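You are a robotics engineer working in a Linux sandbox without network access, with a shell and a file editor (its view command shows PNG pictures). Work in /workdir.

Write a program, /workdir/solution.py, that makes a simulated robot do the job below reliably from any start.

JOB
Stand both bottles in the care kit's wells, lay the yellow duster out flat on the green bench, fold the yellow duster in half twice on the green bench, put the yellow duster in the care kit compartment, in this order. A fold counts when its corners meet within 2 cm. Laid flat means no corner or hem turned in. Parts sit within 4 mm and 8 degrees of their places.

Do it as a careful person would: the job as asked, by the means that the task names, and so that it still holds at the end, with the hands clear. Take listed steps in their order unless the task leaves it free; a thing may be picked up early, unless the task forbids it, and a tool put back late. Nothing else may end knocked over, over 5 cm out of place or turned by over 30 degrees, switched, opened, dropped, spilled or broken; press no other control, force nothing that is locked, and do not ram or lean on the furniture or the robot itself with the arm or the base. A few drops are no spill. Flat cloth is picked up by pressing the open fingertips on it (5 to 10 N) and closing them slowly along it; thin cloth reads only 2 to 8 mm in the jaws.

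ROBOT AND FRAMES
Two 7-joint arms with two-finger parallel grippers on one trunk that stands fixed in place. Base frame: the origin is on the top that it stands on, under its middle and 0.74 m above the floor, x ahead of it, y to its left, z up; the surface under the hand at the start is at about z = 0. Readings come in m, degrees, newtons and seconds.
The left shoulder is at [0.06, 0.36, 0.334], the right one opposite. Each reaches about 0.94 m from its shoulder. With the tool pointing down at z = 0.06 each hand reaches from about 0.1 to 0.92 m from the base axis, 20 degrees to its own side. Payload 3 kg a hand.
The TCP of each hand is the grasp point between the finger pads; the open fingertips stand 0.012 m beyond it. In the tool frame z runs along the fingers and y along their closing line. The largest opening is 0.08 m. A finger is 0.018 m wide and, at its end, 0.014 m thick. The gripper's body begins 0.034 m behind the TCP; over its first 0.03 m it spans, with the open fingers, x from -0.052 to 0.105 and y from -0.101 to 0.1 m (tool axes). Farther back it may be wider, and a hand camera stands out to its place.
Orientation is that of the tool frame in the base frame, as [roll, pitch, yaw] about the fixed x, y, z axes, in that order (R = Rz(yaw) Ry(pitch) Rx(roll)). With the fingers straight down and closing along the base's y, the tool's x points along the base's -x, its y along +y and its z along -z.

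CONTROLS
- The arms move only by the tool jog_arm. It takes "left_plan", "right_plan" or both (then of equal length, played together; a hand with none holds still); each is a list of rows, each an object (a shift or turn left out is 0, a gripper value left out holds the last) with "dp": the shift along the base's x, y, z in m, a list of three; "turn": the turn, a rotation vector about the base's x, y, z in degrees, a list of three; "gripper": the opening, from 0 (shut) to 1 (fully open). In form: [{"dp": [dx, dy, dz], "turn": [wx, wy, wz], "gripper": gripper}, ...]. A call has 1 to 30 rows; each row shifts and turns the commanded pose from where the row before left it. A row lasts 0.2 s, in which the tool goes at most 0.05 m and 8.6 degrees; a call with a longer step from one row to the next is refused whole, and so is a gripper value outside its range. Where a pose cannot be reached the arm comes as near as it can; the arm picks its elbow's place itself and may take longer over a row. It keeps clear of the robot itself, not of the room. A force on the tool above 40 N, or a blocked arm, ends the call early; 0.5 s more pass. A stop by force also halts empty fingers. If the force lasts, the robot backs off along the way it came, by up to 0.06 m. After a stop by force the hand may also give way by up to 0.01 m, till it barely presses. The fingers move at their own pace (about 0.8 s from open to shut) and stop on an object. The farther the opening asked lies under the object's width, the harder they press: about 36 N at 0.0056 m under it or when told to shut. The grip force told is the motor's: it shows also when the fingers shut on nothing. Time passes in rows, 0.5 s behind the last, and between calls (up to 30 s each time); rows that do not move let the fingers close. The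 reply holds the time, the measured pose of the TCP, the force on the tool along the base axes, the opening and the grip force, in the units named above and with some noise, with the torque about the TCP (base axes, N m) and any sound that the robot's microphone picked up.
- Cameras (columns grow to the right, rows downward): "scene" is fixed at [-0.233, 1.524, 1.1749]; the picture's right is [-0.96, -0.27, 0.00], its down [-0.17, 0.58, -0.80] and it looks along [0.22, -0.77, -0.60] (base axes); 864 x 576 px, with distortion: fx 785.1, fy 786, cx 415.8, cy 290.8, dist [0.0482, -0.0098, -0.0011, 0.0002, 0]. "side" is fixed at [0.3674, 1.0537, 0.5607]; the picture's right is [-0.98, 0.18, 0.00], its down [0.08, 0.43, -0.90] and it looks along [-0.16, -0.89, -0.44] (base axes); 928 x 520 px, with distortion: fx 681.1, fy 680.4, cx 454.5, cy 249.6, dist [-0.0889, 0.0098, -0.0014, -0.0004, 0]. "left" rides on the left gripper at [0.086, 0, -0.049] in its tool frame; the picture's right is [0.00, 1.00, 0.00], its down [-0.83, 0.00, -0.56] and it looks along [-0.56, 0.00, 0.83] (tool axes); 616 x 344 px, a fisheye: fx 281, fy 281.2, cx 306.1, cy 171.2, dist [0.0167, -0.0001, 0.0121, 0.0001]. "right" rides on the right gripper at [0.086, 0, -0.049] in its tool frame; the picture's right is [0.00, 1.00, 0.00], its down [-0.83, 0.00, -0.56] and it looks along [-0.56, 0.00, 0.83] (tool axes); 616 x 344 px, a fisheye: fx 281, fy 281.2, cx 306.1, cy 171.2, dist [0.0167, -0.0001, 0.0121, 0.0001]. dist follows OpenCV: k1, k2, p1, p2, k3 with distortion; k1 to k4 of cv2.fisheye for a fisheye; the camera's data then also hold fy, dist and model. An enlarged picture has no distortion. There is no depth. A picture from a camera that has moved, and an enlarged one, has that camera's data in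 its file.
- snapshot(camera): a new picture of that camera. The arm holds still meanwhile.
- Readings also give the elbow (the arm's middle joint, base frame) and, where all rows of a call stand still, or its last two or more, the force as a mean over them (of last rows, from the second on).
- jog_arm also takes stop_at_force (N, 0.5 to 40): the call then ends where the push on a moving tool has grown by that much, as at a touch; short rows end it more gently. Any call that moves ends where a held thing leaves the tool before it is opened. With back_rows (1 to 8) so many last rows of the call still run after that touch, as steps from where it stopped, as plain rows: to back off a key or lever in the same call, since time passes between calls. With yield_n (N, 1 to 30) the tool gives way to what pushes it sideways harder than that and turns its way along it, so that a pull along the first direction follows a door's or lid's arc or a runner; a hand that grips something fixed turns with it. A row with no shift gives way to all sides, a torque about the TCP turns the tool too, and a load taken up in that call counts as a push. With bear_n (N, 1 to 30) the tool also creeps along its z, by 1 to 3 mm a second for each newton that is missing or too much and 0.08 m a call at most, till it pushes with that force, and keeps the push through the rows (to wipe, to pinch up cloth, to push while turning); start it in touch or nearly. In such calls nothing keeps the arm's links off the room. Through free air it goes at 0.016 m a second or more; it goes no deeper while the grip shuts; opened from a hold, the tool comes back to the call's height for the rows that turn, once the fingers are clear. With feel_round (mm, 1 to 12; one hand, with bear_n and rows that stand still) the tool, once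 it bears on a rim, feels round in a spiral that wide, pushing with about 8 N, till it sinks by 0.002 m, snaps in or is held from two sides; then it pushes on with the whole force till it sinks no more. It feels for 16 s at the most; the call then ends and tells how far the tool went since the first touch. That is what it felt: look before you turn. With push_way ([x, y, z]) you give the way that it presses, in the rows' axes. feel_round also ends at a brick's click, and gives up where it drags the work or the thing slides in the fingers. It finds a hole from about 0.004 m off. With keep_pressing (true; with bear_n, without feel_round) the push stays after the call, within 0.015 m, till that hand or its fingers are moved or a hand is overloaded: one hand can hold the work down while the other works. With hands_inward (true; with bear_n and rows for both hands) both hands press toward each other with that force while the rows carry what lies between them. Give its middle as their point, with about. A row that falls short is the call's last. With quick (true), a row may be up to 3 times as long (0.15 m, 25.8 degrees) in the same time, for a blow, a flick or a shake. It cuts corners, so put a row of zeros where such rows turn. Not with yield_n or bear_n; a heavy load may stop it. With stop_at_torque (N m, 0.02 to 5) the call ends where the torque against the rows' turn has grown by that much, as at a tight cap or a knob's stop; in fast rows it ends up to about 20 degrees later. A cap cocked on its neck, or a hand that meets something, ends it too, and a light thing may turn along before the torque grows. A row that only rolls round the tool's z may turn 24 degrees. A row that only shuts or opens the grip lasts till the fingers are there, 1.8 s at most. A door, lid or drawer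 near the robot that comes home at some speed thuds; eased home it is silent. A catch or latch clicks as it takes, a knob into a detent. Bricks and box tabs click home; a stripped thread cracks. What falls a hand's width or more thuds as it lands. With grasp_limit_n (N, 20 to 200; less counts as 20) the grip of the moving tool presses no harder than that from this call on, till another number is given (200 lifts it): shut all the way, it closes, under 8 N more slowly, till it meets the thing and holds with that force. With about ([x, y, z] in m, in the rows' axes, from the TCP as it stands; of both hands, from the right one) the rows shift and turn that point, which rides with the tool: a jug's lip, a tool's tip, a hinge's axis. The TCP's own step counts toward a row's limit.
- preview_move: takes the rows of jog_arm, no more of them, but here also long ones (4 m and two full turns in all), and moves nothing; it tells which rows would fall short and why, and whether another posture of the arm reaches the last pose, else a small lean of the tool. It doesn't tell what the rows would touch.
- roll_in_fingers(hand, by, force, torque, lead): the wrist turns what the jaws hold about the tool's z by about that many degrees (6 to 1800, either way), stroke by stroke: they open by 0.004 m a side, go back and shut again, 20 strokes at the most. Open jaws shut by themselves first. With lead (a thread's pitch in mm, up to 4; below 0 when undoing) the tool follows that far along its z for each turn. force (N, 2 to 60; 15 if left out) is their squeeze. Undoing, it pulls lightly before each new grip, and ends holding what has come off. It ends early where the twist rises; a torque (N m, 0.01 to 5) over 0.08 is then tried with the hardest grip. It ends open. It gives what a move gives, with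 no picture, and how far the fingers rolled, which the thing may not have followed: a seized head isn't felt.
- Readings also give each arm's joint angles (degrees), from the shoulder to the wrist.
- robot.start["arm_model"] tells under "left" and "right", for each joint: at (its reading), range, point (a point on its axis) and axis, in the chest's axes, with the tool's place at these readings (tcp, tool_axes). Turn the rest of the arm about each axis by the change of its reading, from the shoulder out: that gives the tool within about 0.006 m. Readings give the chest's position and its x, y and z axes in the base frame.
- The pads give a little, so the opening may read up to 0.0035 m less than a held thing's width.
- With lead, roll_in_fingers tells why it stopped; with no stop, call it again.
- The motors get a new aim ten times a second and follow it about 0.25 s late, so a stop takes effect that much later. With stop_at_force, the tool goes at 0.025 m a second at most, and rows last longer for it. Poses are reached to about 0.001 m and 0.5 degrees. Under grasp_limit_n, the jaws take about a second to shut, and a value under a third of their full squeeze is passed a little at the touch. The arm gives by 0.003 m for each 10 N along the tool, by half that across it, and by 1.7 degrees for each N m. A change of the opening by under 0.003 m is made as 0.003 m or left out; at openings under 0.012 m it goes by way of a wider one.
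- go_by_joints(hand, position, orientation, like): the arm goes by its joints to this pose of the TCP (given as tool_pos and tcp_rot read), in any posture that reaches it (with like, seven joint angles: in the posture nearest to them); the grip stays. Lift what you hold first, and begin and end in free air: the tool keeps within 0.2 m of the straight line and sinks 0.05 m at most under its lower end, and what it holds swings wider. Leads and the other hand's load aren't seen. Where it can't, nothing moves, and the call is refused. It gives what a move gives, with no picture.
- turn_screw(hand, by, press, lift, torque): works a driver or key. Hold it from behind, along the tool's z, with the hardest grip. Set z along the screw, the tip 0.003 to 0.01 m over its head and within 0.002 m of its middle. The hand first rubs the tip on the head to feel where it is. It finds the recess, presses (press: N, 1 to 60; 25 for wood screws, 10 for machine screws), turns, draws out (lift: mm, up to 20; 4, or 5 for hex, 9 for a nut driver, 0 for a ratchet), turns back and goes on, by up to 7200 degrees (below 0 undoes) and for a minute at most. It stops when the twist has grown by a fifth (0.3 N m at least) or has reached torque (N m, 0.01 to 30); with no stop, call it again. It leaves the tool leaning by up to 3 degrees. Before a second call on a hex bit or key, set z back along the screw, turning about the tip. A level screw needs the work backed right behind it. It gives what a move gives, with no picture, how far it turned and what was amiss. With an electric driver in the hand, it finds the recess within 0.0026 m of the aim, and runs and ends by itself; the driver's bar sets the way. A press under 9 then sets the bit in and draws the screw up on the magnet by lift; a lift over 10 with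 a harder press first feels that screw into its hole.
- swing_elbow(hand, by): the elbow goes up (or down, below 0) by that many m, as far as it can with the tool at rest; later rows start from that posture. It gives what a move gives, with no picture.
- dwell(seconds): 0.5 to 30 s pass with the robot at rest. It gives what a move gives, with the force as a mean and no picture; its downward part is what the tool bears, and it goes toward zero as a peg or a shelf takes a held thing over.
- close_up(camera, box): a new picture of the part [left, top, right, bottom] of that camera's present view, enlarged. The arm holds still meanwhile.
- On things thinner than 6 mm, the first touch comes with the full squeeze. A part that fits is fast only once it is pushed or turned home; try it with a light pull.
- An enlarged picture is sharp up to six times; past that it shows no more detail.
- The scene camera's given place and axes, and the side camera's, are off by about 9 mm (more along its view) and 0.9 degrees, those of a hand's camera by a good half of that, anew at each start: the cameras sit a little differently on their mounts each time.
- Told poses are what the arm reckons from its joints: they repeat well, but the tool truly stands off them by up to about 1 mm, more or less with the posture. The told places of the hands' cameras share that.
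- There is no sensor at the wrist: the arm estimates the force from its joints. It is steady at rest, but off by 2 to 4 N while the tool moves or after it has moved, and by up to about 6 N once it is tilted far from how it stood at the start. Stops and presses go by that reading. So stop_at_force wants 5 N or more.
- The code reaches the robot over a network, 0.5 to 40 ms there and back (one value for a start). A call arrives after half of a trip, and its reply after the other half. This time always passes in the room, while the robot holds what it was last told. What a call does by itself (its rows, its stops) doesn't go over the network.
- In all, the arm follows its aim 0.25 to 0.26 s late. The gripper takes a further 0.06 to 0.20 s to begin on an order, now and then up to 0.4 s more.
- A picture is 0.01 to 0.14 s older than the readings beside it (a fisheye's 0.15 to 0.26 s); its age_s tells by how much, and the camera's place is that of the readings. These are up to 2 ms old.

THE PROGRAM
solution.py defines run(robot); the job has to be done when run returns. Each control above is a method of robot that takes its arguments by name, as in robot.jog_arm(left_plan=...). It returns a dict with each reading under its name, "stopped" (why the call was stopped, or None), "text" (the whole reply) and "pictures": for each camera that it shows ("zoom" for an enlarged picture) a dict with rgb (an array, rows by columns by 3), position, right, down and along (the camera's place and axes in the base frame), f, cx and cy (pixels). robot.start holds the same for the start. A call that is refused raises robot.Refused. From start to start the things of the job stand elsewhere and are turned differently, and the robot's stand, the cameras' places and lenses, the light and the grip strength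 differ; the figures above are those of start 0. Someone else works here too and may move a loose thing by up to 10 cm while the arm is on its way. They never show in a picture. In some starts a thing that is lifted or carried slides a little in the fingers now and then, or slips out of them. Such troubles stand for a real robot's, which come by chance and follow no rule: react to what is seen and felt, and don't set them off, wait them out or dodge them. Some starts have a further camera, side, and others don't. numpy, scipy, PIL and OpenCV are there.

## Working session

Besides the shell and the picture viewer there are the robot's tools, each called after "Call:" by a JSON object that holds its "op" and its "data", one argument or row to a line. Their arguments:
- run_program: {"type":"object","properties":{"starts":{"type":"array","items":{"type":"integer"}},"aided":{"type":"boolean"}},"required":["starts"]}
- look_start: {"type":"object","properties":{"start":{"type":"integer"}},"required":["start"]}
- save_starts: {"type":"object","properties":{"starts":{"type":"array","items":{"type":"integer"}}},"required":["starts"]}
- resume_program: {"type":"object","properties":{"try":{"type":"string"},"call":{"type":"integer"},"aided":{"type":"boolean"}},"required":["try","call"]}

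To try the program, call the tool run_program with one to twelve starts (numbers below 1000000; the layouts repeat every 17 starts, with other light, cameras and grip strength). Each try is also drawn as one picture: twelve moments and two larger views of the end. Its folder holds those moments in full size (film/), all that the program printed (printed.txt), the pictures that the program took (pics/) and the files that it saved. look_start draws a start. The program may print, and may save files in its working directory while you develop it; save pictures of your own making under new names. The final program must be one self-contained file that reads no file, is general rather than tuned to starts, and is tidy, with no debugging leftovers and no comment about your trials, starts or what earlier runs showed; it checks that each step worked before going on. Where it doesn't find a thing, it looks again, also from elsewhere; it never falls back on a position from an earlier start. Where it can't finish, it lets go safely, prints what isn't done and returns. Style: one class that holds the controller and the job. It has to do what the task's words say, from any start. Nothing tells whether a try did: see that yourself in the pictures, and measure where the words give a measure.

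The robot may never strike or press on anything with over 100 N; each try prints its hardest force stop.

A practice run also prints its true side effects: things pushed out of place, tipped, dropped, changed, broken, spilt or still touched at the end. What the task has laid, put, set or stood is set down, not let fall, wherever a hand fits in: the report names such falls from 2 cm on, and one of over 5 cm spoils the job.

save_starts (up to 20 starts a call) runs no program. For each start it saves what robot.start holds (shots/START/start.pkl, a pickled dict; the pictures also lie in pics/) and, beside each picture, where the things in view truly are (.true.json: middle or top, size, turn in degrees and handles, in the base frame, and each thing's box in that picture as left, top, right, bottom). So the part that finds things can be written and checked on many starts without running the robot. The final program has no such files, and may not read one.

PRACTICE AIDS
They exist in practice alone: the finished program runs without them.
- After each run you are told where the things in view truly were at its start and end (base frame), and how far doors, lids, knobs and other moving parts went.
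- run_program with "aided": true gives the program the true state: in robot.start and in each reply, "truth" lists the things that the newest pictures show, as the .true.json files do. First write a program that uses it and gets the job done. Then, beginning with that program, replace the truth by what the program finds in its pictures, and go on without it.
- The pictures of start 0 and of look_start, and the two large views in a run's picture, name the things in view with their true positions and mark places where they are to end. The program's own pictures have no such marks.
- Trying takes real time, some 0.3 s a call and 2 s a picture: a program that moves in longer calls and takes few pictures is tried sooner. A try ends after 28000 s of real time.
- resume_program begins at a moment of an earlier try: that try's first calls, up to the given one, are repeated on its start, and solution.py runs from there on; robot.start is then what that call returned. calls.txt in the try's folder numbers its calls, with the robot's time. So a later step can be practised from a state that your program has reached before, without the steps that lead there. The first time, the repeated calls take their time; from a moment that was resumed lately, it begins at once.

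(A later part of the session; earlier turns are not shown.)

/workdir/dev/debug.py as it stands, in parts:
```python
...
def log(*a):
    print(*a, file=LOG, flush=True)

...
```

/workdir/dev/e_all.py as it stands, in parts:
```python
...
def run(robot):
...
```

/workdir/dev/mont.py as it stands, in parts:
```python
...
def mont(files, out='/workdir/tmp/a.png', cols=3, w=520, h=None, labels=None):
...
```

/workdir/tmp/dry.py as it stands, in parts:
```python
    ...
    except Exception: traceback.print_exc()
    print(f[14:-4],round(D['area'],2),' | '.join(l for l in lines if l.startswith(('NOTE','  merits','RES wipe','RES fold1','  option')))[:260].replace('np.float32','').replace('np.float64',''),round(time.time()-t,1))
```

```bash
cd /workdir && grep -l "left the tool" runs/*/log.txt | while read f; do awk -v f=$f '/RES note/{exit} /left the tool/{print f, prev} {prev=substr($0,1,110)}' $f; done; python3 - <<'E'
import glob,re,subprocess
fs=[]
for d in sorted(glob.glob('/workdir/runs/076_start*')):
    last=None
    for l in open(d+'/log.txt'):
        if l.startswith('RES note'):
            w=l.split()
            if w[3]=='fold2': fs+= [f"{d}/n{int(w[2]):02d}.jpg", f"{d}/n{int(w[2])+1:02d}.jpg"]
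print(len(fs))
subprocess.run(['python3','dev/mont.py','5','400']+fs,cwd='/workdir')
E
cat dev/mont.py
```

```text
runs/004_start3/log.txt   [] rt=168 t=50.4 r p=[0.4129, 0.1739, 0.0177] e=[ 2.  -0.4  5.7] F=[-2.9, -4.6, 9.4] o=0.0395 g=0.1 q=[37, 4
runs/004_start4/log.txt   [] rt=160 t=49.6 r p=[0.39, -0.108, 0.0153] e=[0. 0. 0.] F=[-4.9, -15.6, 7.1] o=0.007 g=6.0 q=[17, 24, 13, 1
runs/004_start8/log.txt   [] rt=125 t=46.4 r p=[0.3855, 0.0928, 0.0145] e=[-0.967  0.147 -2.5  ] F=[-1.0, 0.0, 6.5] o=0.0398 g=0.1 q=[
runs/010_start11/log.txt   #17 jog_arm rt=51 t=21.5 | r13 [0.5087, -0.3859, 0.1316] F=[1.8, 2.0, 0.4] o=0.0 g=25.6
runs/010_start15/log.txt   #27 jog_arm rt=75 t=31.9 | r7 [0.5034, -0.3502, 0.1466] F=[-1.3, -2.0, 0.4] o=0.0 g=24.9
runs/011_start15/log.txt   #27 jog_arm rt=68 t=32.9 | r7 [0.5022, -0.3505, 0.1466] F=[-0.8, -0.3, 0.2] o=0.0 g=25.3
runs/013_start1/log.txt   #17 jog_arm rt=53 t=20.1 | r15 [0.543, -0.2199, 0.1323] F=[1.2, 1.3, 0.0] o=0.0 g=21.0
runs/013_start11/log.txt   #17 jog_arm rt=59 t=21.6 | r13 [0.5193, -0.3891, 0.1319] F=[1.4, 2.5, -0.7] o=0.0 g=25.4
runs/013_start7/log.txt   #27 jog_arm rt=84 t=34.3 | r13 [0.5572, -0.2402, 0.1472] F=[-0.2, 1.2, 0.2] o=0.0 g=27.3
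runs/013_start7/log.txt   #35 jog_arm rt=102 t=43.9 | r13 [0.5555, -0.2449, 0.1463] F=[-0.1, 0.5, -1.8] o=0.0 g=27.1
runs/017_start1/log.txt   #27 jog_arm rt=96 t=35.2 | r9 [0.4874, -0.3221, 0.1465] F=[0.7, -0.2, 1.0] o=0.0 g=20.9
runs/017_start12/log.txt   #17 jog_arm rt=64 t=22.2 | r17 [0.5559, -0.2403, 0.1321] F=[0.3, 0.4, 1.8] o=0.0 g=33.7
runs/017_start12/log.txt   #35 jog_arm rt=122 t=47.5 | r15 [0.4459, -0.2149, 0.1469] F=[0.1, -1.4, 0.6] o=0.0 g=34.4
runs/017_start12/log.txt   #43 jog_arm rt=147 t=59.3 | r15 [0.3865, -0.4467, 0.1471] F=[0.2, 0.3, 2.2] o=0.0 g=34.5
runs/017_start5/log.txt   #27 jog_arm rt=97 t=37.4 | r13 [0.4699, -0.283, 0.1468] F=[1.5, -0.4, 0.7] o=0.0 g=16.6
runs/017_start5/log.txt   #35 jog_arm rt=117 t=47.2 | r13 [0.4327, -0.3472, 0.1473] F=[0.0, 0.5, 1.3] o=0.0 g=16.4
runs/017_start6/log.txt   #17 jog_arm rt=65 t=23.3 | r17 [0.5618, -0.3726, 0.1319] F=[1.2, -1.8, 0.7] o=0.0 g=31.5
runs/017_start6/log.txt   #35 jog_arm rt=118 t=48.8 | r11 [0.4101, -0.3897, 0.1466] F=[2.4, -2.7, -0.6] o=0.0 g=31.9
runs/035_start13/log.txt   #12 jog_arm rt=45 t=373.2 | l15 [0.3987, 0.0976, 0.0299] F=[-0.5, -0.4, -0.7] o=0.0062 g=1.3 | r15 [0.3989, 
runs/036_start13/log.txt   #12 jog_arm rt=55 t=373.5 | l15 [0.4, 0.0981, 0.0359] F=[-0.4, -0.2, -0.6] o=0.006 g=0.4 | r15 [0.4, -0.0267
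runs/038_start13/log.txt   #9 jog_arm rt=29 t=370.5 | l5 [0.4007, 0.0987, 0.0163] F=[-0.9, 0.8, 1.9] o=0.0069 g=0.0 | r5 [0.3996, -0.02
runs/039_start13/log.txt   #9 jog_arm rt=32 t=370.8 | l5 [0.3984, 0.0988, 0.0168] F=[-1.0, -0.1, 0.1] o=0.0115 g=30.0 | r5 [0.4, -0.029
runs/043_start13/log.txt   #12 jog_arm rt=54 t=372.4 | l22 [0.3984, 0.099, 0.044] F=[-0.5, 1.1, -0.9] o=0.0071 g=1.1 | r22 [0.3989, -0.
runs/045_start13/log.txt   #10 jog_arm rt=50 t=372.7 | l22 [0.3972, 0.1001, 0.0524] F=[-0.7, 1.3, -1.1] o=0.0074 g=0.3 | r22 [0.3988, -
runs/065_start15/log.txt   #20 jog_arm rt=55 t=25.8 | r3 [0.3805, -0.2757, 0.1314] F=[-1.1, -1.7, -0.3] o=0.0 g=25.2
runs/065_start5/log.txt   #30 jog_arm rt=88 t=45.6 | r30 [0.4614, -0.2975, 0.1469] F=[1.5, -0.2, 2.5] o=0.0 g=16.9
runs/065_start6/log.txt   #30 jog_arm rt=88 t=48.6 | r24 [0.2496, -0.4024, 0.1468] F=[2.6, -2.4, -0.7] o=0.0 g=31.6
runs/065_start8/log.txt   #18 jog_arm rt=49 t=23.2 | r22 [0.5753, -0.2481, 0.129] F=[0.2, 1.5, 2.1] o=0.0 g=32.1
runs/068_start2/log.txt   #18 jog_arm rt=62 t=23.4 | r20 [0.4966, -0.167, 0.1324] F=[0.5, -0.1, -1.2] o=0.0 g=33.4
runs/073_start103/log.txt   #30 jog_arm rt=121 t=44.3 | r18 [0.4889, -0.3222, 0.1468] F=[-1.0, -1.4, 0.2] o=0.0 g=19.4
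runs/073_start111/log.txt   #30 jog_arm rt=137 t=49.9 | r30 [0.3671, -0.3584, 0.1471] F=[-0.2, -0.1, -1.2] o=0.0 g=19.0
runs/076_start204/log.txt   #19 jog_arm rt=62 t=27.9 | r22 [0.6277, -0.3273, 0.1325] F=[0.0, 0.2, -0.3] o=0.0 g=20.0
runs/076_start207/log.txt   #30 jog_arm rt=132 t=58.3 | r26 [0.6048, -0.4177, 0.1469] F=[0.2, -0.4, 0.5] o=0.0 g=20.9
runs/076_start209/log.txt   #18 jog_arm rt=72 t=26.8 | r30 [0.5821, -0.4678, 0.1325] F=[-1.0, -0.5, 0.0] o=0.0 g=29.4
runs/076_start209/log.txt   #28 jog_arm rt=97 t=41.6 | r30 [0.5446, -0.4693, 0.1323] F=[-1.0, 1.3, 0.3] o=0.0 g=29.0
runs/076_start211/log.txt   #29 jog_arm rt=88 t=41.8 | r26 [0.5392, -0.2644, 0.1475] F=[-0.1, -0.2, -0.4] o=0.0 g=25.1
20
import sys, glob, cv2, numpy as np, os
def mont(files, out='/workdir/tmp/a.png', cols=3, w=520, h=None, labels=None):
    ims = []
    for i, f in enumerate(files):
        im = cv2.imread(f) if isinstance(f, str) else f
        s = w / im.shape[1]
        if h: s = min(s, h / im.shape[0])
        im = cv2.resize(im, None, fx=s, fy=s, interpolation=cv2.INTER_AREA if s < 1 else cv2.INTER_CUBIC)
        lab = labels[i] if labels else ((f.split('/')[-3] if 'runs' in f and f.count('/') >= 3 else f.split('/')[-2])[-12:] + ' ' + os.path.basename(f)[:-4] if isinstance(f, str) else '')
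        cv2.putText(im, lab, (3, 14), 0, 0.45, (255, 255, 255), 1, cv2.LINE_AA)
        ims.append(im)
    rows = []
    for i in range(0, len(ims), cols):
        r = ims[i:i + cols]; H = max(m.shape[0] for m in r)
        row = np.zeros((H, w * cols, 3), np.uint8)
        for j, m in enumerate(r): row[:m.shape[0], j * w:j * w + m.shape[1]] = m[:, :w]
        rows.append(row)
    cv2.imwrite(out, np.vstack(rows))
if __name__ == '__main__':
    a = sys.argv[1:]
    cols, w = int(a[0]), int(a[1])
    mont([f for g in a[2:] for f in sorted(glob.glob(g))], cols=cols, w=w, h=w)
```

View /workdir/tmp/a.png

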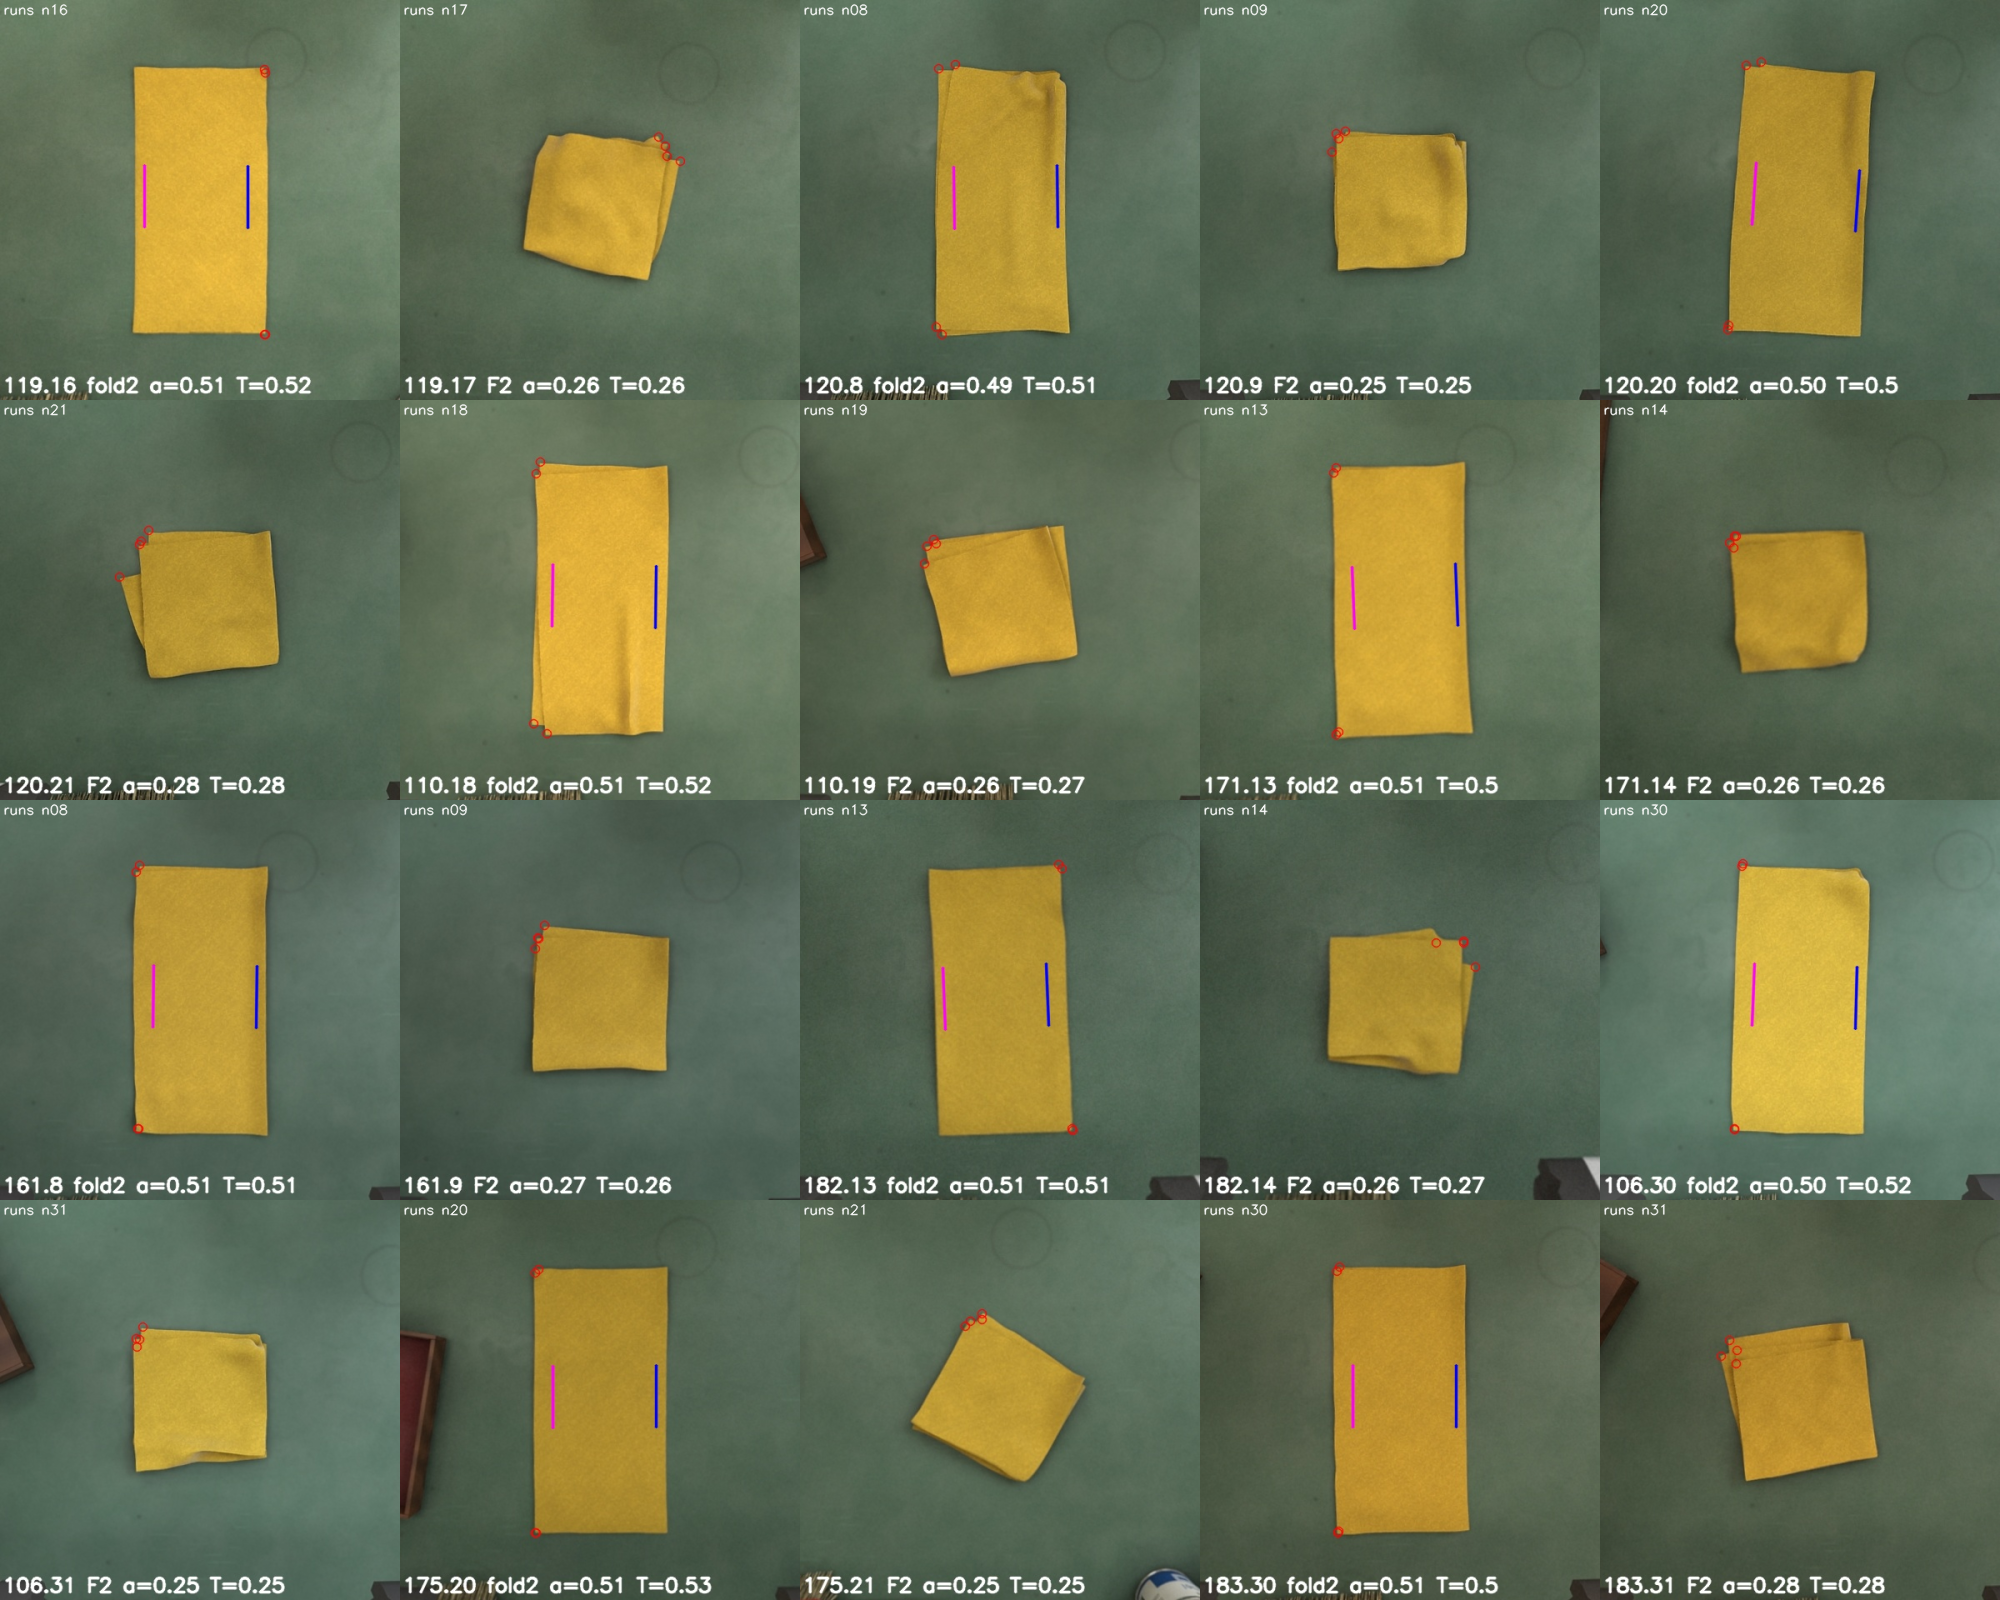

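```bash
cd /workdir && for d in runs/076_start*; do awk -v d=$d '/RES note .* fold2/{p=1; print "==",d} p&&/RES (pinch|RESULT|landing)|^touch/{print substr($0,1,200)} p&&/jog_arm/&&(/l[0-9]+ .*r[0-9]+ /){print substr($0,1,200)} p&&/!!/&&!/changed by as much/{print substr($0,1,150)} /RES RESULT F2/{p=0}' $d/log.txt | sed 's/jog_arm rt=[0-9]* //; s/np.float64//g; s/array//g' | awk '/^==|touch/{print; s=1; next} /l[0-9]+ \[.*, 0.0?(99|10)[0-9]*\] F/{next} {print}' | grep -v "l[12] \[.*0.0[3-6][0-9]*\] F" ; done | cut -c1-175 | head -150
```

```text
== runs/076_start204
touch {'left': (0.0039), 'right': (0.0028)}
  #341 t=635.7 | l1 [0.4077, 0.0919, 0.0171] F=[-0.4, 0.6, 7.9] o=0.0736 g=0.1 | r1 [0.4068, -0.032, 0.0162] F=[-1.1, 0.5, 7.2] o=0.074 g=0.0
  #342 t=645.6 | l9 [0.4116, 0.0913, 0.017] F=[-0.9, -1.5, 9.0] o=0.0061 g=5.9 | r9 [0.403, -0.0321, 0.0165] F=[0.6, -0.2, 8.4] o=0.0084 g=22.7
RES pinch 0 {'left': (0.0046, 25.2, ([  0.407,   0.092, -90.247, -18.   ,   0.074])), 'right': (0.0084, 22.2, ([  0.407,  -0.032,  89.753, -18.   ,   0.074]))}
  #344 t=651.9 | l22 [0.236, 0.0617, 0.1895] F=[1.0, -1.4, 0.3] o=0.0043 g=24.9 | r22 [0.2356, -0.0631, 0.1883] F=[-0.4, 0.5, 1.0] o=0.0073 g=19.7
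  #345 t=658.4 | l9 [0.4153, 0.0612, 0.0333] F=[-0.2, -0.7, -0.3] o=0.0043 g=25.0 | r9 [0.4148, -0.0629, 0.0322] F=[-1.5, -0.3, 0.3] o=0.0073 g=19.9
  #346 t=659.5 | l3 [0.4402, 0.061, 0.0262] F=[-2.1, -1.2, 3.2] o=0.0043 g=25.0 | r3 [0.4393, -0.0628, 0.0244] F=[-0.8, 0.3, 0.1] o=0.0075 g=20.1
  #347 t=661.7 | l8 [0.4879, 0.0614, 0.027] F=[-0.4, -0.2, 0.3] o=0.0244 g=0.1 | r8 [0.488, -0.0629, 0.0266] F=[-1.7, -1.0, 0.3] o=0.0244 g=0.1
  #352 t=671.8 | l1 [0.4399, -0.0003, 0.3779] F=[0.1, 0.1, 0.3] o=0.08 g=0.1 | r1 [0.5005, -0.3701, 0.3003] F=[-2.1, 0.0, -0.3] o=0.0796 g=0.1
RES RESULT F2  d01 d23 d12 d30 d02 d13 [23. 19. 13. 39. 29. 30.] [0.17  0.173] 0.87
== runs/076_start205
  #177 t=319.1 | l1 [0.3682, 0.0819, 0.0298] F=[-1.8, -1.6, 0.4] o=0.0741 g=0.1 | r1 [0.3694, -0.0421, 0.0291] F=[-0.1, -0.2, 1.8] o=0.0736 g=0.0
touch {'left': (0.0028), 'right': (0.0041)}
  #180 t=324.2 | l1 [0.3687, 0.082, 0.0157] F=[-5.1, 2.6, 31.2] o=0.0742 g=1.4 | r1 [0.3694, -0.0419, 0.0173] F=[1.8, 1.0, 10.8] o=0.0736 g=0.1
  #181 t=333.4 | l9 [0.3721, 0.0794, 0.0159] F=[-1.1, -2.0, 5.1] o=0.0038 g=42.4 | r9 [0.3653, -0.0392, 0.0179] F=[0.8, 2.4, 4.3] o=0.0036 g=42.7
  !! stopped in row 9 (left hand): the force on the tool passed its limit at 40 N (the readings are from after the stop); the commanded pose is now th
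  #182 t=334.7 | l4 [0.3715, 0.0796, 0.0171] F=[-1.2, -2.2, -0.1] o=0.0038 g=43.0 | r4 [0.3651, -0.0391, 0.0198] F=[0.9, 1.1, 2.4] o=0.0036 g=43.7
RES pinch 0 {'left': (0.0038, 43.0, ([  0.368,   0.082, -89.457, -18.   ,   0.074])), 'right': (0.0036, 43.7, ([  0.369,  -0.042,  90.543, -18.   ,   0.074]))}
  #183 t=339.6 | l22 [0.2041, 0.062, 0.1908] F=[0.7, -6.2, -1.5] o=0.0038 g=42.9 | r22 [0.2039, -0.0618, 0.1901] F=[-0.9, 3.8, 1.1] o=0.0036 g=43.1
  #184 t=343.0 | l9 [0.3834, 0.0622, 0.0321] F=[-1.6, -4.2, 0.5] o=0.0038 g=42.8 | r9 [0.3851, -0.0612, 0.033] F=[-0.5, 1.0, 2.1] o=0.0036 g=43.0
  #185 t=344.1 | l3 [0.4095, 0.0624, 0.0251] F=[-2.0, -4.2, 1.7] o=0.0039 g=43.0 | r3 [0.4094, -0.0612, 0.0276] F=[-2.1, 1.3, 8.1] o=0.0038 g=43.0
  #186 t=346.2 | l8 [0.4574, 0.0627, 0.0263] F=[-0.7, -1.5, -0.6] o=0.0239 g=0.0 | r8 [0.458, -0.0626, 0.0269] F=[-1.9, -0.6, 1.4] o=0.0238 g=0.2
  #191 t=355.4 | l1 [0.4095, -0.0001, 0.3779] F=[-0.4, -1.0, -1.1] o=0.0798 g=0.0 | r1 [0.5001, -0.3702, 0.2996] F=[0.3, -1.0, 1.4] o=0.0799 g=0.0
RES RESULT F2  d01 d23 d12 d30 d02 d13 [30.  7. 12. 18. 23. 13.] [0.161 0.166] 0.93
== runs/076_start205
touch {'left': (0.0026), 'right': (0.0041)}
  #397 t=734.5 | l1 [0.357, 0.0839, 0.016] F=[-2.0, -2.2, 4.8] o=0.0741 g=0.0 | r1 [0.3481, -0.0397, 0.0173] F=[-1.3, -1.5, 11.8] o=0.0741 g=0.0
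  #398 t=743.5 | l9 [0.3606, 0.0837, 0.0161] F=[-1.6, -3.0, 3.5] o=0.0048 g=10.1 | r9 [0.3449, -0.0395, 0.0176] F=[2.6, 0.3, 11.2] o=0.005 g=11.4
  #399 t=744.8 | l4 [0.3608, 0.0834, 0.016] F=[-1.5, -2.7, 4.8] o=0.0048 g=9.3 | r4 [0.3441, -0.0397, 0.0179] F=[0.9, 0.2, 4.8] o=0.0049 g=10.6
  #400 t=746.1 | l4 [0.3606, 0.0835, 0.0172] F=[-1.0, -2.6, 0.1] o=0.0048 g=9.0 | r4 [0.3441, -0.0396, 0.0183] F=[0.6, 0.2, 3.4] o=0.0048 g=10.1
  #401 t=747.5 | l4 [0.3604, 0.0836, 0.0193] F=[-1.6, -2.5, 0.5] o=0.0048 g=9.0 | r4 [0.3443, -0.0395, 0.0203] F=[0.6, -1.0, 0.9] o=0.0048 g=10.2
RES pinch 0 {'left': (0.0048, 9.0, ([  0.357,   0.084, -93.935, -18.   ,   0.074])), 'right': (0.0048, 10.2, ([  0.348,  -0.04 ,  86.065, -18.   ,   0.074]))}
  #402 t=752.2 | l21 [0.204, 0.062, 0.1899] F=[-1.3, -2.3, 0.8] o=0.0048 g=8.8 | r21 [0.2045, -0.0612, 0.1903] F=[-0.4, -1.3, 1.4] o=0.0048 g=9.8
  #403 t=755.7 | l9 [0.3851, 0.062, 0.0326] F=[-1.9, -2.5, 1.8] o=0.0048 g=8.8 | r9 [0.3852, -0.0614, 0.0329] F=[-0.1, -1.3, 0.9] o=0.0048 g=9.7
  #404 t=756.8 | l3 [0.4098, 0.0615, 0.0254] F=[-2.6, -2.9, 0.6] o=0.0048 g=8.7 | r3 [0.4098, -0.0614, 0.0253] F=[-0.5, -0.9, 2.4] o=0.0048 g=9.9
  #405 t=759.0 | l8 [0.4579, 0.0622, 0.0274] F=[-0.5, -1.2, 0.2] o=0.0238 g=0.1 | r8 [0.4583, -0.0619, 0.0271] F=[-0.2, -1.7, 2.3] o=0.0237 g=0.0
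  #410 t=768.0 | l1 [0.4099, 0.0003, 0.3781] F=[-0.7, -1.8, 0.9] o=0.0799 g=0.0 | r1 [0.4996, -0.3698, 0.3004] F=[1.1, -2.0, 1.2] o=0.0799 g=0.1
RES RESULT F2  d01 d23 d12 d30 d02 d13 [16. 46. 50. 21. 66.  7.] [0.176 0.184] 0.86
== runs/076_start206
  !! stopped in row 1 (left hand): the arm was blocked (arm near the other arm); the commanded pose is now the measured one [] q=[-8.2, 22.2, 42.2, 15
touch {'left': (0.0029), 'right': (0.004)}
  #323 t=585.5 | l1 [0.4134, 0.0886, 0.0162] F=[0.7, -2.0, 6.9] o=0.0739 g=0.0 | r1 [0.41, -0.0352, 0.0172] F=[0.2, 2.9, 5.9] o=0.0739 g=0.1
  #324 t=594.5 | l9 [0.4168, 0.0881, 0.0159] F=[0.4, 0.8, 9.7] o=0.0049 g=8.9 | r9 [0.4069, -0.0354, 0.0173] F=[0.1, 3.3, 6.3] o=0.0061 g=8.9
  #325 t=595.9 | l4 [0.4163, 0.088, 0.0161] F=[0.7, -0.7, 3.1] o=0.0049 g=7.4 | r4 [0.4066, -0.0354, 0.0174] F=[0.2, 2.4, 1.6] o=0.0046 g=40.6
RES pinch 0 {'left': (0.0046, 7.7, ([  0.413,   0.088, -90.903, -18.   ,   0.074])), 'right': (0.0046, 41.0, ([  0.411,  -0.036,  89.097, -18.   ,   0.074]))}
  #328 t=603.5 | l22 [0.2427, 0.0621, 0.192] F=[0.2, -0.2, 0.9] o=0.0046 g=6.8 | r22 [0.2429, -0.0615, 0.1917] F=[0.2, 1.8, -1.3] o=0.0046 g=40.4
  #329 t=606.4 | l9 [0.4253, 0.0625, 0.0334] F=[0.6, -0.9, 0.6] o=0.0046 g=6.8 | r9 [0.425, -0.0618, 0.0334] F=[0.3, 0.4, -1.8] o=0.0046 g=40.9
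  #330 t=607.6 | l3 [0.4502, 0.0624, 0.0254] F=[-0.2, -0.9, 2.5] o=0.0049 g=7.7 | r3 [0.4501, -0.0615, 0.025] F=[1.5, -0.1, -0.5] o=0.0046 g=41.0
  #331 t=609.7 | l8 [0.4983, 0.0624, 0.0277] F=[0.2, 1.2, 2.0] o=0.0238 g=0.1 | r8 [0.4975, -0.0621, 0.0271] F=[-0.3, 1.7, -0.3] o=0.0238 g=0.2
  #336 t=618.9 | l1 [0.4495, -0.0002, 0.3776] F=[0.0, 1.1, 0.6] o=0.08 g=0.0 | r1 [0.5004, -0.3699, 0.2995] F=[1.0, 0.7, -0.1] o=0.0798 g=0.0
RES RESULT F2  d01 d23 d12 d30 d02 d13 [21.  6. 28. 12. 12. 31.] [0.163 0.172] 0.93
== runs/076_start207
  !! stopped in row 1 (left hand): the arm was blocked (arm near the other arm); the commanded pose is now the measured one [] q=[-7.7, 21.6, 42.9, 15
touch {'left': (0.003), 'right': (0.0045)}
  #275 t=503.3 | l1 [0.4086, 0.0929, 0.0165] F=[1.6, -0.6, 4.5] o=0.0736 g=0.1 | r1 [0.4114, -0.0317, 0.0176] F=[1.3, -0.7, 6.8] o=0.074 g=0.0
  #276 t=512.4 | l9 [0.4112, 0.0921, 0.0161] F=[-1.2, -1.1, 8.8] o=0.0048 g=2.5 | r9 [0.4088, -0.0318, 0.0178] F=[2.3, -0.9, 8.5] o=0.0056 g=5.2
  #277 t=513.7 | l4 [0.4118, 0.0922, 0.0165] F=[0.1, -1.6, 1.8] o=0.0026 g=26.2 | r4 [0.4079, -0.032, 0.018] F=[1.8, 0.2, 5.7] o=0.0056 g=5.2
RES pinch 0 {'left': (0.0026, 25.9, ([  0.408,   0.092, -88.36 , -18.   ,   0.074])), 'right': (0.0056, 4.5, ([  0.412,  -0.032,  91.64 , -18.   ,   0.074]))}
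  #280 t=521.2 | l22 [0.2416, 0.0618, 0.1928] F=[1.2, -1.1, 0.7] o=0.0026 g=26.5 | r22 [0.2421, -0.0632, 0.1915] F=[0.9, 0.6, 0.2] o=0.0052 g=4.0
  #281 t=524.7 | l9 [0.4249, 0.0613, 0.0343] F=[1.5, -0.4, -1.3] o=0.0026 g=26.4 | r9 [0.4245, -0.0618, 0.0328] F=[0.2, -0.8, 0.9] o=0.0056 g=4.6
  #282 t=526.6 | l3 [0.4496, 0.0612, 0.0266] F=[-0.1, -1.8, 0.4] o=0.0026 g=26.3 | r3 [0.4498, -0.0622, 0.0246] F=[-0.6, 0.1, 1.1] o=0.0056 g=4.6
  #283 t=528.7 | l8 [0.4979, 0.0615, 0.0282] F=[1.6, -0.8, -0.8] o=0.0237 g=0.0 | r8 [0.4979, -0.063, 0.0262] F=[-0.1, 0.0, 0.9] o=0.0237 g=0.0
  #288 t=538.5 | l1 [0.45, -0.0004, 0.3779] F=[1.8, -2.3, -1.5] o=0.0799 g=0.0 | r1 [0.4999, -0.3697, 0.3001] F=[0.4, 1.3, -0.9] o=0.0799 g=0.1
RES RESULT F2  d01 d23 d12 d30 d02 d13 [10. 14.  3.  9. 11. 15.] [0.163 0.166] 0.94
== runs/076_start212
touch {'left': (0.0028), 'right': (0.0039)}
  #189 t=346.0 | l1 [0.4068, 0.0899, 0.016] F=[2.1, -0.8, 4.3] o=0.0736 g=0.1 | r1 [0.405, -0.0336, 0.0171] F=[0.2, 2.7, 10.7] o=0.074 g=0.7
  #190 t=360.2 | l9 [0.41, 0.0893, 0.016] F=[-0.1, -1.8, 4.3] o=0.0048 g=9.1 | r9 [0.4025, -0.0346, 0.0175] F=[3.8, 2.4, 7.1] o=0.004 g=35.6
RES pinch 0 {'left': (0.0048, 8.2, ([  0.406,   0.09 , -90.613, -18.   ,   0.074])), 'right': (0.004, 35.2, ([  0.405,  -0.034,  89.387, -18.   ,   0.074]))}
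  #194 t=369.3 | l22 [0.2438, 0.0621, 0.1902] F=[1.6, -2.3, -2.6] o=0.0048 g=8.6 | r22 [0.2447, -0.062, 0.1892] F=[2.2, 1.6, -0.8] o=0.004 g=34.7
  #195 t=372.8 | l9 [0.4244, 0.0623, 0.0333] F=[1.8, -0.6, -2.9] o=0.0048 g=8.2 | r9 [0.4258, -0.0629, 0.0319] F=[1.1, 2.5, -0.4] o=0.004 g=34.8
  #196 t=373.9 | l3 [0.4495, 0.0624, 0.025] F=[0.2, -1.8, -2.4] o=0.0048 g=8.2 | r3 [0.4506, -0.0622, 0.0249] F=[-0.2, 1.7, 1.5] o=0.0044 g=35.1
  #197 t=376.0 | l8 [0.4967, 0.0624, 0.0271] F=[1.3, -1.3, -1.4] o=0.024 g=0.1 | r8 [0.498, -0.0623, 0.0264] F=[-0.8, 1.3, -0.1] o=0.0244 g=0.1
  #202 t=384.9 | l1 [0.4495, -0.0, 0.378] F=[1.6, -1.9, -2.0] o=0.08 g=0.0 | r1 [0.4999, -0.37, 0.3] F=[1.5, 1.9, 0.4] o=0.08 g=0.1
RES RESULT F2  d01 d23 d12 d30 d02 d13 [17. 14. 13. 18. 30.  5.] [0.163 0.174] 0.94
== runs/076_start213
touch {'left': (0.0042), 'right': (0.0025)}
  #264 t=479.1 | l1 [0.3994, 0.0834, 0.0172] F=[1.0, 2.5, 4.6] o=0.0741 g=0.0 | r1 [0.405, -0.0407, 0.0159] F=[1.3, 0.5, 4.4] o=0.0741 g=0.0
  #265 t=488.5 | l9 [0.4038, 0.083, 0.0173] F=[0.3, 1.2, 7.1] o=0.0042 g=14.4 | r9 [0.4016, -0.0404, 0.0157] F=[1.5, 2.5, 9.1] o=0.0061 g=26.6
RES pinch 0 {'left': (0.0042, 14.4, ([  0.4  ,   0.083, -87.526, -18.   ,   0.074])), 'right': (0.0061, 26.6, ([  0.405,  -0.041,  92.474, -18.   ,   0.074]))}
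  #266 t=494.8 | l22 [0.2355, 0.0609, 0.1904] F=[0.5, -1.8, -0.3] o=0.0038 g=14.0 | r22 [0.2346, -0.062, 0.1891] F=[2.7, 4.1, -1.0] o=0.0061 g=26.3
  #267 t=497.3 | l9 [0.4149, 0.0604, 0.0335] F=[1.3, -0.9, 0.1] o=0.0038 g=14.2 | r9 [0.4146, -0.0625, 0.033] F=[-0.2, 2.7, -0.3] o=0.0061 g=25.6
  #268 t=498.5 | l3 [0.4407, 0.0606, 0.026] F=[0.2, -1.4, 2.9] o=0.0038 g=13.8 | r3 [0.4393, -0.0618, 0.0248] F=[-0.2, 3.2, 0.8] o=0.0061 g=26.0
  #269 t=500.6 | l8 [0.4883, 0.0617, 0.0274] F=[-0.6, 0.8, 0.8] o=0.0239 g=0.0 | r8 [0.4874, -0.0628, 0.0267] F=[0.3, 0.1, -0.1] o=0.0239 g=0.2
  #274 t=509.5 | l1 [0.4393, 0.0, 0.3781] F=[0.3, 0.4, 1.0] o=0.0794 g=0.0 | r1 [0.4999, -0.3701, 0.2997] F=[1.6, -0.9, -0.1] o=0.0794 g=0.0
RES RESULT F2  d01 d23 d12 d30 d02 d13 [55.  3. 33. 32. 34. 33.] [0.174 0.174] 0.86
== runs/076_start218
  !! stopped in row 1 (left hand): the arm was blocked (arm near the other arm); the commanded pose is now the measured one [] q=[-11.2, 22.9, 43.6, 1
touch {'left': (0.0033), 'right': (0.0041)}
  #576 t=1023.6 | l1 [0.4083, 0.0955, 0.0165] F=[-0.7, 1.5, 10.7] o=0.0737 g=0.1 | r1 [0.4044, -0.0284, 0.0172] F=[-0.3, -0.8, 10.6] o=0.0739 g=0.0
  #577 t=1032.5 | l9 [0.4119, 0.095, 0.0166] F=[-1.4, -4.5, 6.0] o=0.0084 g=18.2 | r9 [0.401, -0.0275, 0.0179] F=[1.7, 3.2, 5.3] o=0.0047 g=10.6
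RES pinch 0 {'left': (0.0084, 18.3, ([  0.408,   0.096, -91.709, -18.   ,   0.074])), 'right': (0.0047, 11.0, ([  0.404,  -0.028,  88.291, -18.   ,   0.074]))}
  #581 t=1041.7 | l22 [0.2357, 0.0623, 0.1892] F=[1.0, -3.7, 0.6] o=0.0084 g=17.8 | r22 [0.2354, -0.0618, 0.1887] F=[-0.4, 3.7, -0.3] o=0.0047 g=10.4
  #582 t=1045.1 | l9 [0.4138, 0.062, 0.0335] F=[-0.7, -3.4, 1.2] o=0.0084 g=17.9 | r9 [0.414, -0.062, 0.0328] F=[-1.7, 3.7, 2.0] o=0.0047 g=10.4
  #583 t=1046.7 | l3 [0.4396, 0.0619, 0.0257] F=[-0.7, -3.4, 1.6] o=0.0084 g=18.2 | r3 [0.4395, -0.0617, 0.0257] F=[-1.1, 1.3, 1.6] o=0.0044 g=34.5
  #584 t=1048.8 | l8 [0.4876, 0.0623, 0.0278] F=[-0.9, -1.0, -0.7] o=0.0243 g=0.0 | r8 [0.4883, -0.0617, 0.0272] F=[-1.7, -0.1, 0.1] o=0.0243 g=0.1
  #589 t=1058.2 | l1 [0.4394, -0.0003, 0.3784] F=[0.4, -1.3, -0.6] o=0.08 g=0.1 | r1 [0.4998, -0.3701, 0.3] F=[-0.6, 0.8, 0.0] o=0.08 g=0.0
RES RESULT F2  d01 d23 d12 d30 d02 d13 [17.  9. 12. 16. 25.  8.] [0.161 0.172] 0.9
== runs/076_start219
touch {'left': (0.0029), 'right': (0.0037)}
  #375 t=713.1 | l1 [0.4212, 0.1906, 0.0161] F=[0.2, -1.5, 5.6] o=0.0739 g=0.0 | r1 [0.4216, 0.0674, 0.0168] F=[-0.4, 1.8, 7.4] o=0.0736 g=0.1
  #376 t=723.4 | l9 [0.4246, 0.1904, 0.0161] F=[-0.9, -4.4, 7.4] o=0.0043 g=28.4 | r9 [0.4183, 0.0674, 0.0168] F=[-0.1, 4.5, 7.5] o=0.0076 g=14.5
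RES pinch 0 {'left': (0.0043, 28.4, ([  0.421,   0.191, -89.727, -18.   ,   0.074])), 'right': (0.0076, 14.5, ([  0.421,   0.067,  90.273, -18.   ,   0.074]))}
  #377 t=729.1 | l24 [0.3442, 0.3352, 0.1887] F=[-0.6, -3.7, 1.0] o=0.004 g=27.8 | r24 [0.2827, 0.2285, 0.1883] F=[2.3, 2.8, -1.1] o=0.0073 g=13.5
  #378 t=731.4 | l9 [0.4994, 0.2451, 0.0329] F=[0.2, -3.0, -0.3] o=0.0043 g=28.0 | r9 [0.4367, 0.1393, 0.0327] F=[2.1, 1.7, -0.2] o=0.0073 g=14.2
  #379 t=732.5 | l3 [0.5205, 0.2326, 0.0251] F=[-0.7, -2.2, 3.4] o=0.0043 g=28.4 | r3 [0.4581, 0.1269, 0.0249] F=[1.0, 4.2, 1.1] o=0.0073 g=14.4
  #380 t=734.6 | l8 [0.5624, 0.2089, 0.0269] F=[0.8, -2.0, 1.1] o=0.0241 g=0.0 | r8 [0.4997, 0.1012, 0.026] F=[0.2, 0.6, -0.7] o=0.0244 g=0.2
  #386 t=744.5 | l1 [0.4956, 0.1999, 0.3776] F=[0.7, -1.1, 0.0] o=0.0799 g=0.1 | r1 [0.5006, -0.3701, 0.2995] F=[1.0, 1.7, -1.9] o=0.0799 g=0.1
RES RESULT F2  d01 d23 d12 d30 d02 d13 [20. 22. 14.  7. 25. 18.] [0.162 0.162] 0.93
== runs/076_start220
  !! None ['hardest press of base, trunk or arm so far: 33 N'] q=[-9.6, 22.1, 43.3, 153.0, 15.9, 1.2, -75.2] [39.8, 19.7, 7.1, 141.7, 60.9, 11.6, -103
  #544 t=973.4 | l1 [0.4074, 0.0903, 0.0297] F=[-0.1, -0.8, -1.1] o=0.0736 g=0.1 | r1 [0.4083, -0.0341, 0.0299] F=[0.4, -0.8, 0.6] o=0.0736 g=0.0
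  !! None ['hardest press of base, trunk or arm so far: 33 N'] q=[-3.8, 28.7, 36.6, 151.1, 14.0, -3.7, -75.6] [37.7, 26.0, 9.9, 138.2, 69.6, 8.8, -112
touch {'left': (0.003), 'right': (0.0039)}
  #547 t=978.2 | l1 [0.4084, 0.0899, 0.0162] F=[-2.4, -0.9, 6.5] o=0.0736 g=0.1 | r1 [0.4083, -0.0343, 0.017] F=[-0.4, 0.5, 8.4] o=0.0736 g=0.0
  !! None ['hardest press of base, trunk or arm so far: 33 N'] q=[-1.8, 31.3, 34.4, 150.1, 13.5, -5.5, -75.8] [36.1, 28.5, 11.6, 136.8, 72.4, 7.5, -11
  #548 t=987.1 | l9 [0.4112, 0.0896, 0.0164] F=[-1.0, -2.7, 2.3] o=0.0047 g=5.4 | r9 [0.4053, -0.0338, 0.0174] F=[1.5, -1.0, 6.5] o=0.0047 g=40.2
  !! None ['hardest press of base, trunk or arm so far: 33 N'] q=[-1.4, 31.3, 33.9, 149.7, 13.2, -5.1, -75.7] [35.6, 28.4, 12.4, 137.0, 73.6, 7.1, -11
  !! None ['hardest press of base, trunk or arm so far: 33 N'] q=[-1.4, 31.3, 33.9, 149.6, 13.2, -5.1, -75.7] [35.6, 28.4, 12.4, 137.0, 73.6, 7.1, -11
  !! None ['hardest press of base, trunk or arm so far: 33 N'] q=[-1.7, 31.0, 34.1, 149.8, 13.2, -5.0, -75.6] [35.6, 28.4, 12.4, 137.0, 73.6, 7.1, -11
  !! None ['hardest press of base, trunk or arm so far: 33 N'] q=[-1.9, 30.6, 34.4, 149.9, 13.3, -4.7, -75.5] [35.6, 28.4, 12.4, 137.0, 73.6, 7.1, -11
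RES pinch 0 {'left': (0.0044, 5.2, ([  0.408,   0.09 , -89.59 , -18.   ,   0.074])), 'right': (0.0047, 41.2, ([  0.409,  -0.034,  90.41 , -18.   ,   0.074]))}
  #552 t=996.1 | l22 [0.2437, 0.0616, 0.1901] F=[-0.6, -3.9, -0.4] o=0.0044 g=4.0 | r22 [0.2445, -0.0624, 0.1894] F=[1.8, 1.3, -0.6] o=0.0047 g=40.7
  !! None ['hardest press of base, trunk or arm so far: 33 N'] q=[-4.9, -38.7, 61.9, 160.8, 63.7, 59.0, -81.7] [50.6, -20.3, 4.1, 164.8, 31.4, 36.2, -
  #553 t=998.9 | l9 [0.4249, 0.0621, 0.0328] F=[-1.5, -2.8, 0.7] o=0.0044 g=4.3 | r9 [0.4258, -0.0631, 0.032] F=[-1.0, 0.1, 0.4] o=0.0047 g=41.3
  !! None ['hardest press of base, trunk or arm so far: 33 N'] q=[1.4, 29.3, 31.6, 138.9, 4.6, 20.1, -63.1] [41.4, 25.1, -3.1, 136.2, 43.4, 27.1, -90.
  #554 t=1000.1 | l3 [0.4496, 0.0621, 0.026] F=[-1.1, -3.1, 0.6] o=0.0047 g=5.7 | r3 [0.45, -0.0621, 0.0247] F=[-1.1, 0.0, 1.3] o=0.0047 g=41.3
  !! None ['hardest press of base, trunk or arm so far: 33 N'] q=[0.0, 32.6, 31.1, 134.7, -0.1, 21.7, -61.1] [40.1, 28.1, -3.8, 132.0, 41.9, 28.6, -90
  #555 t=1002.2 | l8 [0.4973, 0.0621, 0.027] F=[-1.0, -1.2, -1.1] o=0.0237 g=0.0 | r8 [0.4979, -0.0629, 0.0268] F=[-0.9, -0.9, -0.6] o=0.0237 g=0.0
  !! None ['hardest press of base, trunk or arm so far: 33 N'] q=[0.0, 36.0, 29.2, 126.4, -1.6, 27.1, -62.3] [38.1, 31.8, -5.7, 124.3, 37.9, 33.3, -89
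  !! None ['hardest press of base, trunk or arm so far: 33 N'] q=[-4.7, 25.6, 34.9, 128.7, 3.1, 34.8, -63.4] [41.5, 21.8, -10.2, 127.2, 32.9, 39.9, -8
  !! None ['hardest press of base, trunk or arm so far: 33 N'] q=[-7.9, 23.9, 35.4, 131.2, 4.3, 34.6, -66.8] [39.5, 20.3, -10.8, 129.5, 32.8, 39.7, -8
  #560 t=1011.5 | l1 [0.4501, -0.0003, 0.3781] F=[-1.1, -2.0, -1.3] o=0.0793 g=0.1 | r1 [0.4999, -0.3698, 0.2998] F=[0.9, 0.5, -0.2] o=0.0801 g=0.0
  !! None ['hardest press of base, trunk or arm so far: 33 N'] q=[32.9, 8.4, 4.2, 99.4, 14.7, 93.3, 35.3] [0.2, -10.7, -1.3, 133.8, -0.6, 66.8, -0.8]
RES RESULT F2  d01 d23 d12 d30 d02 d13 [16. 24. 21. 18. 21. 32.] [0.172 0.173] 0.92
```

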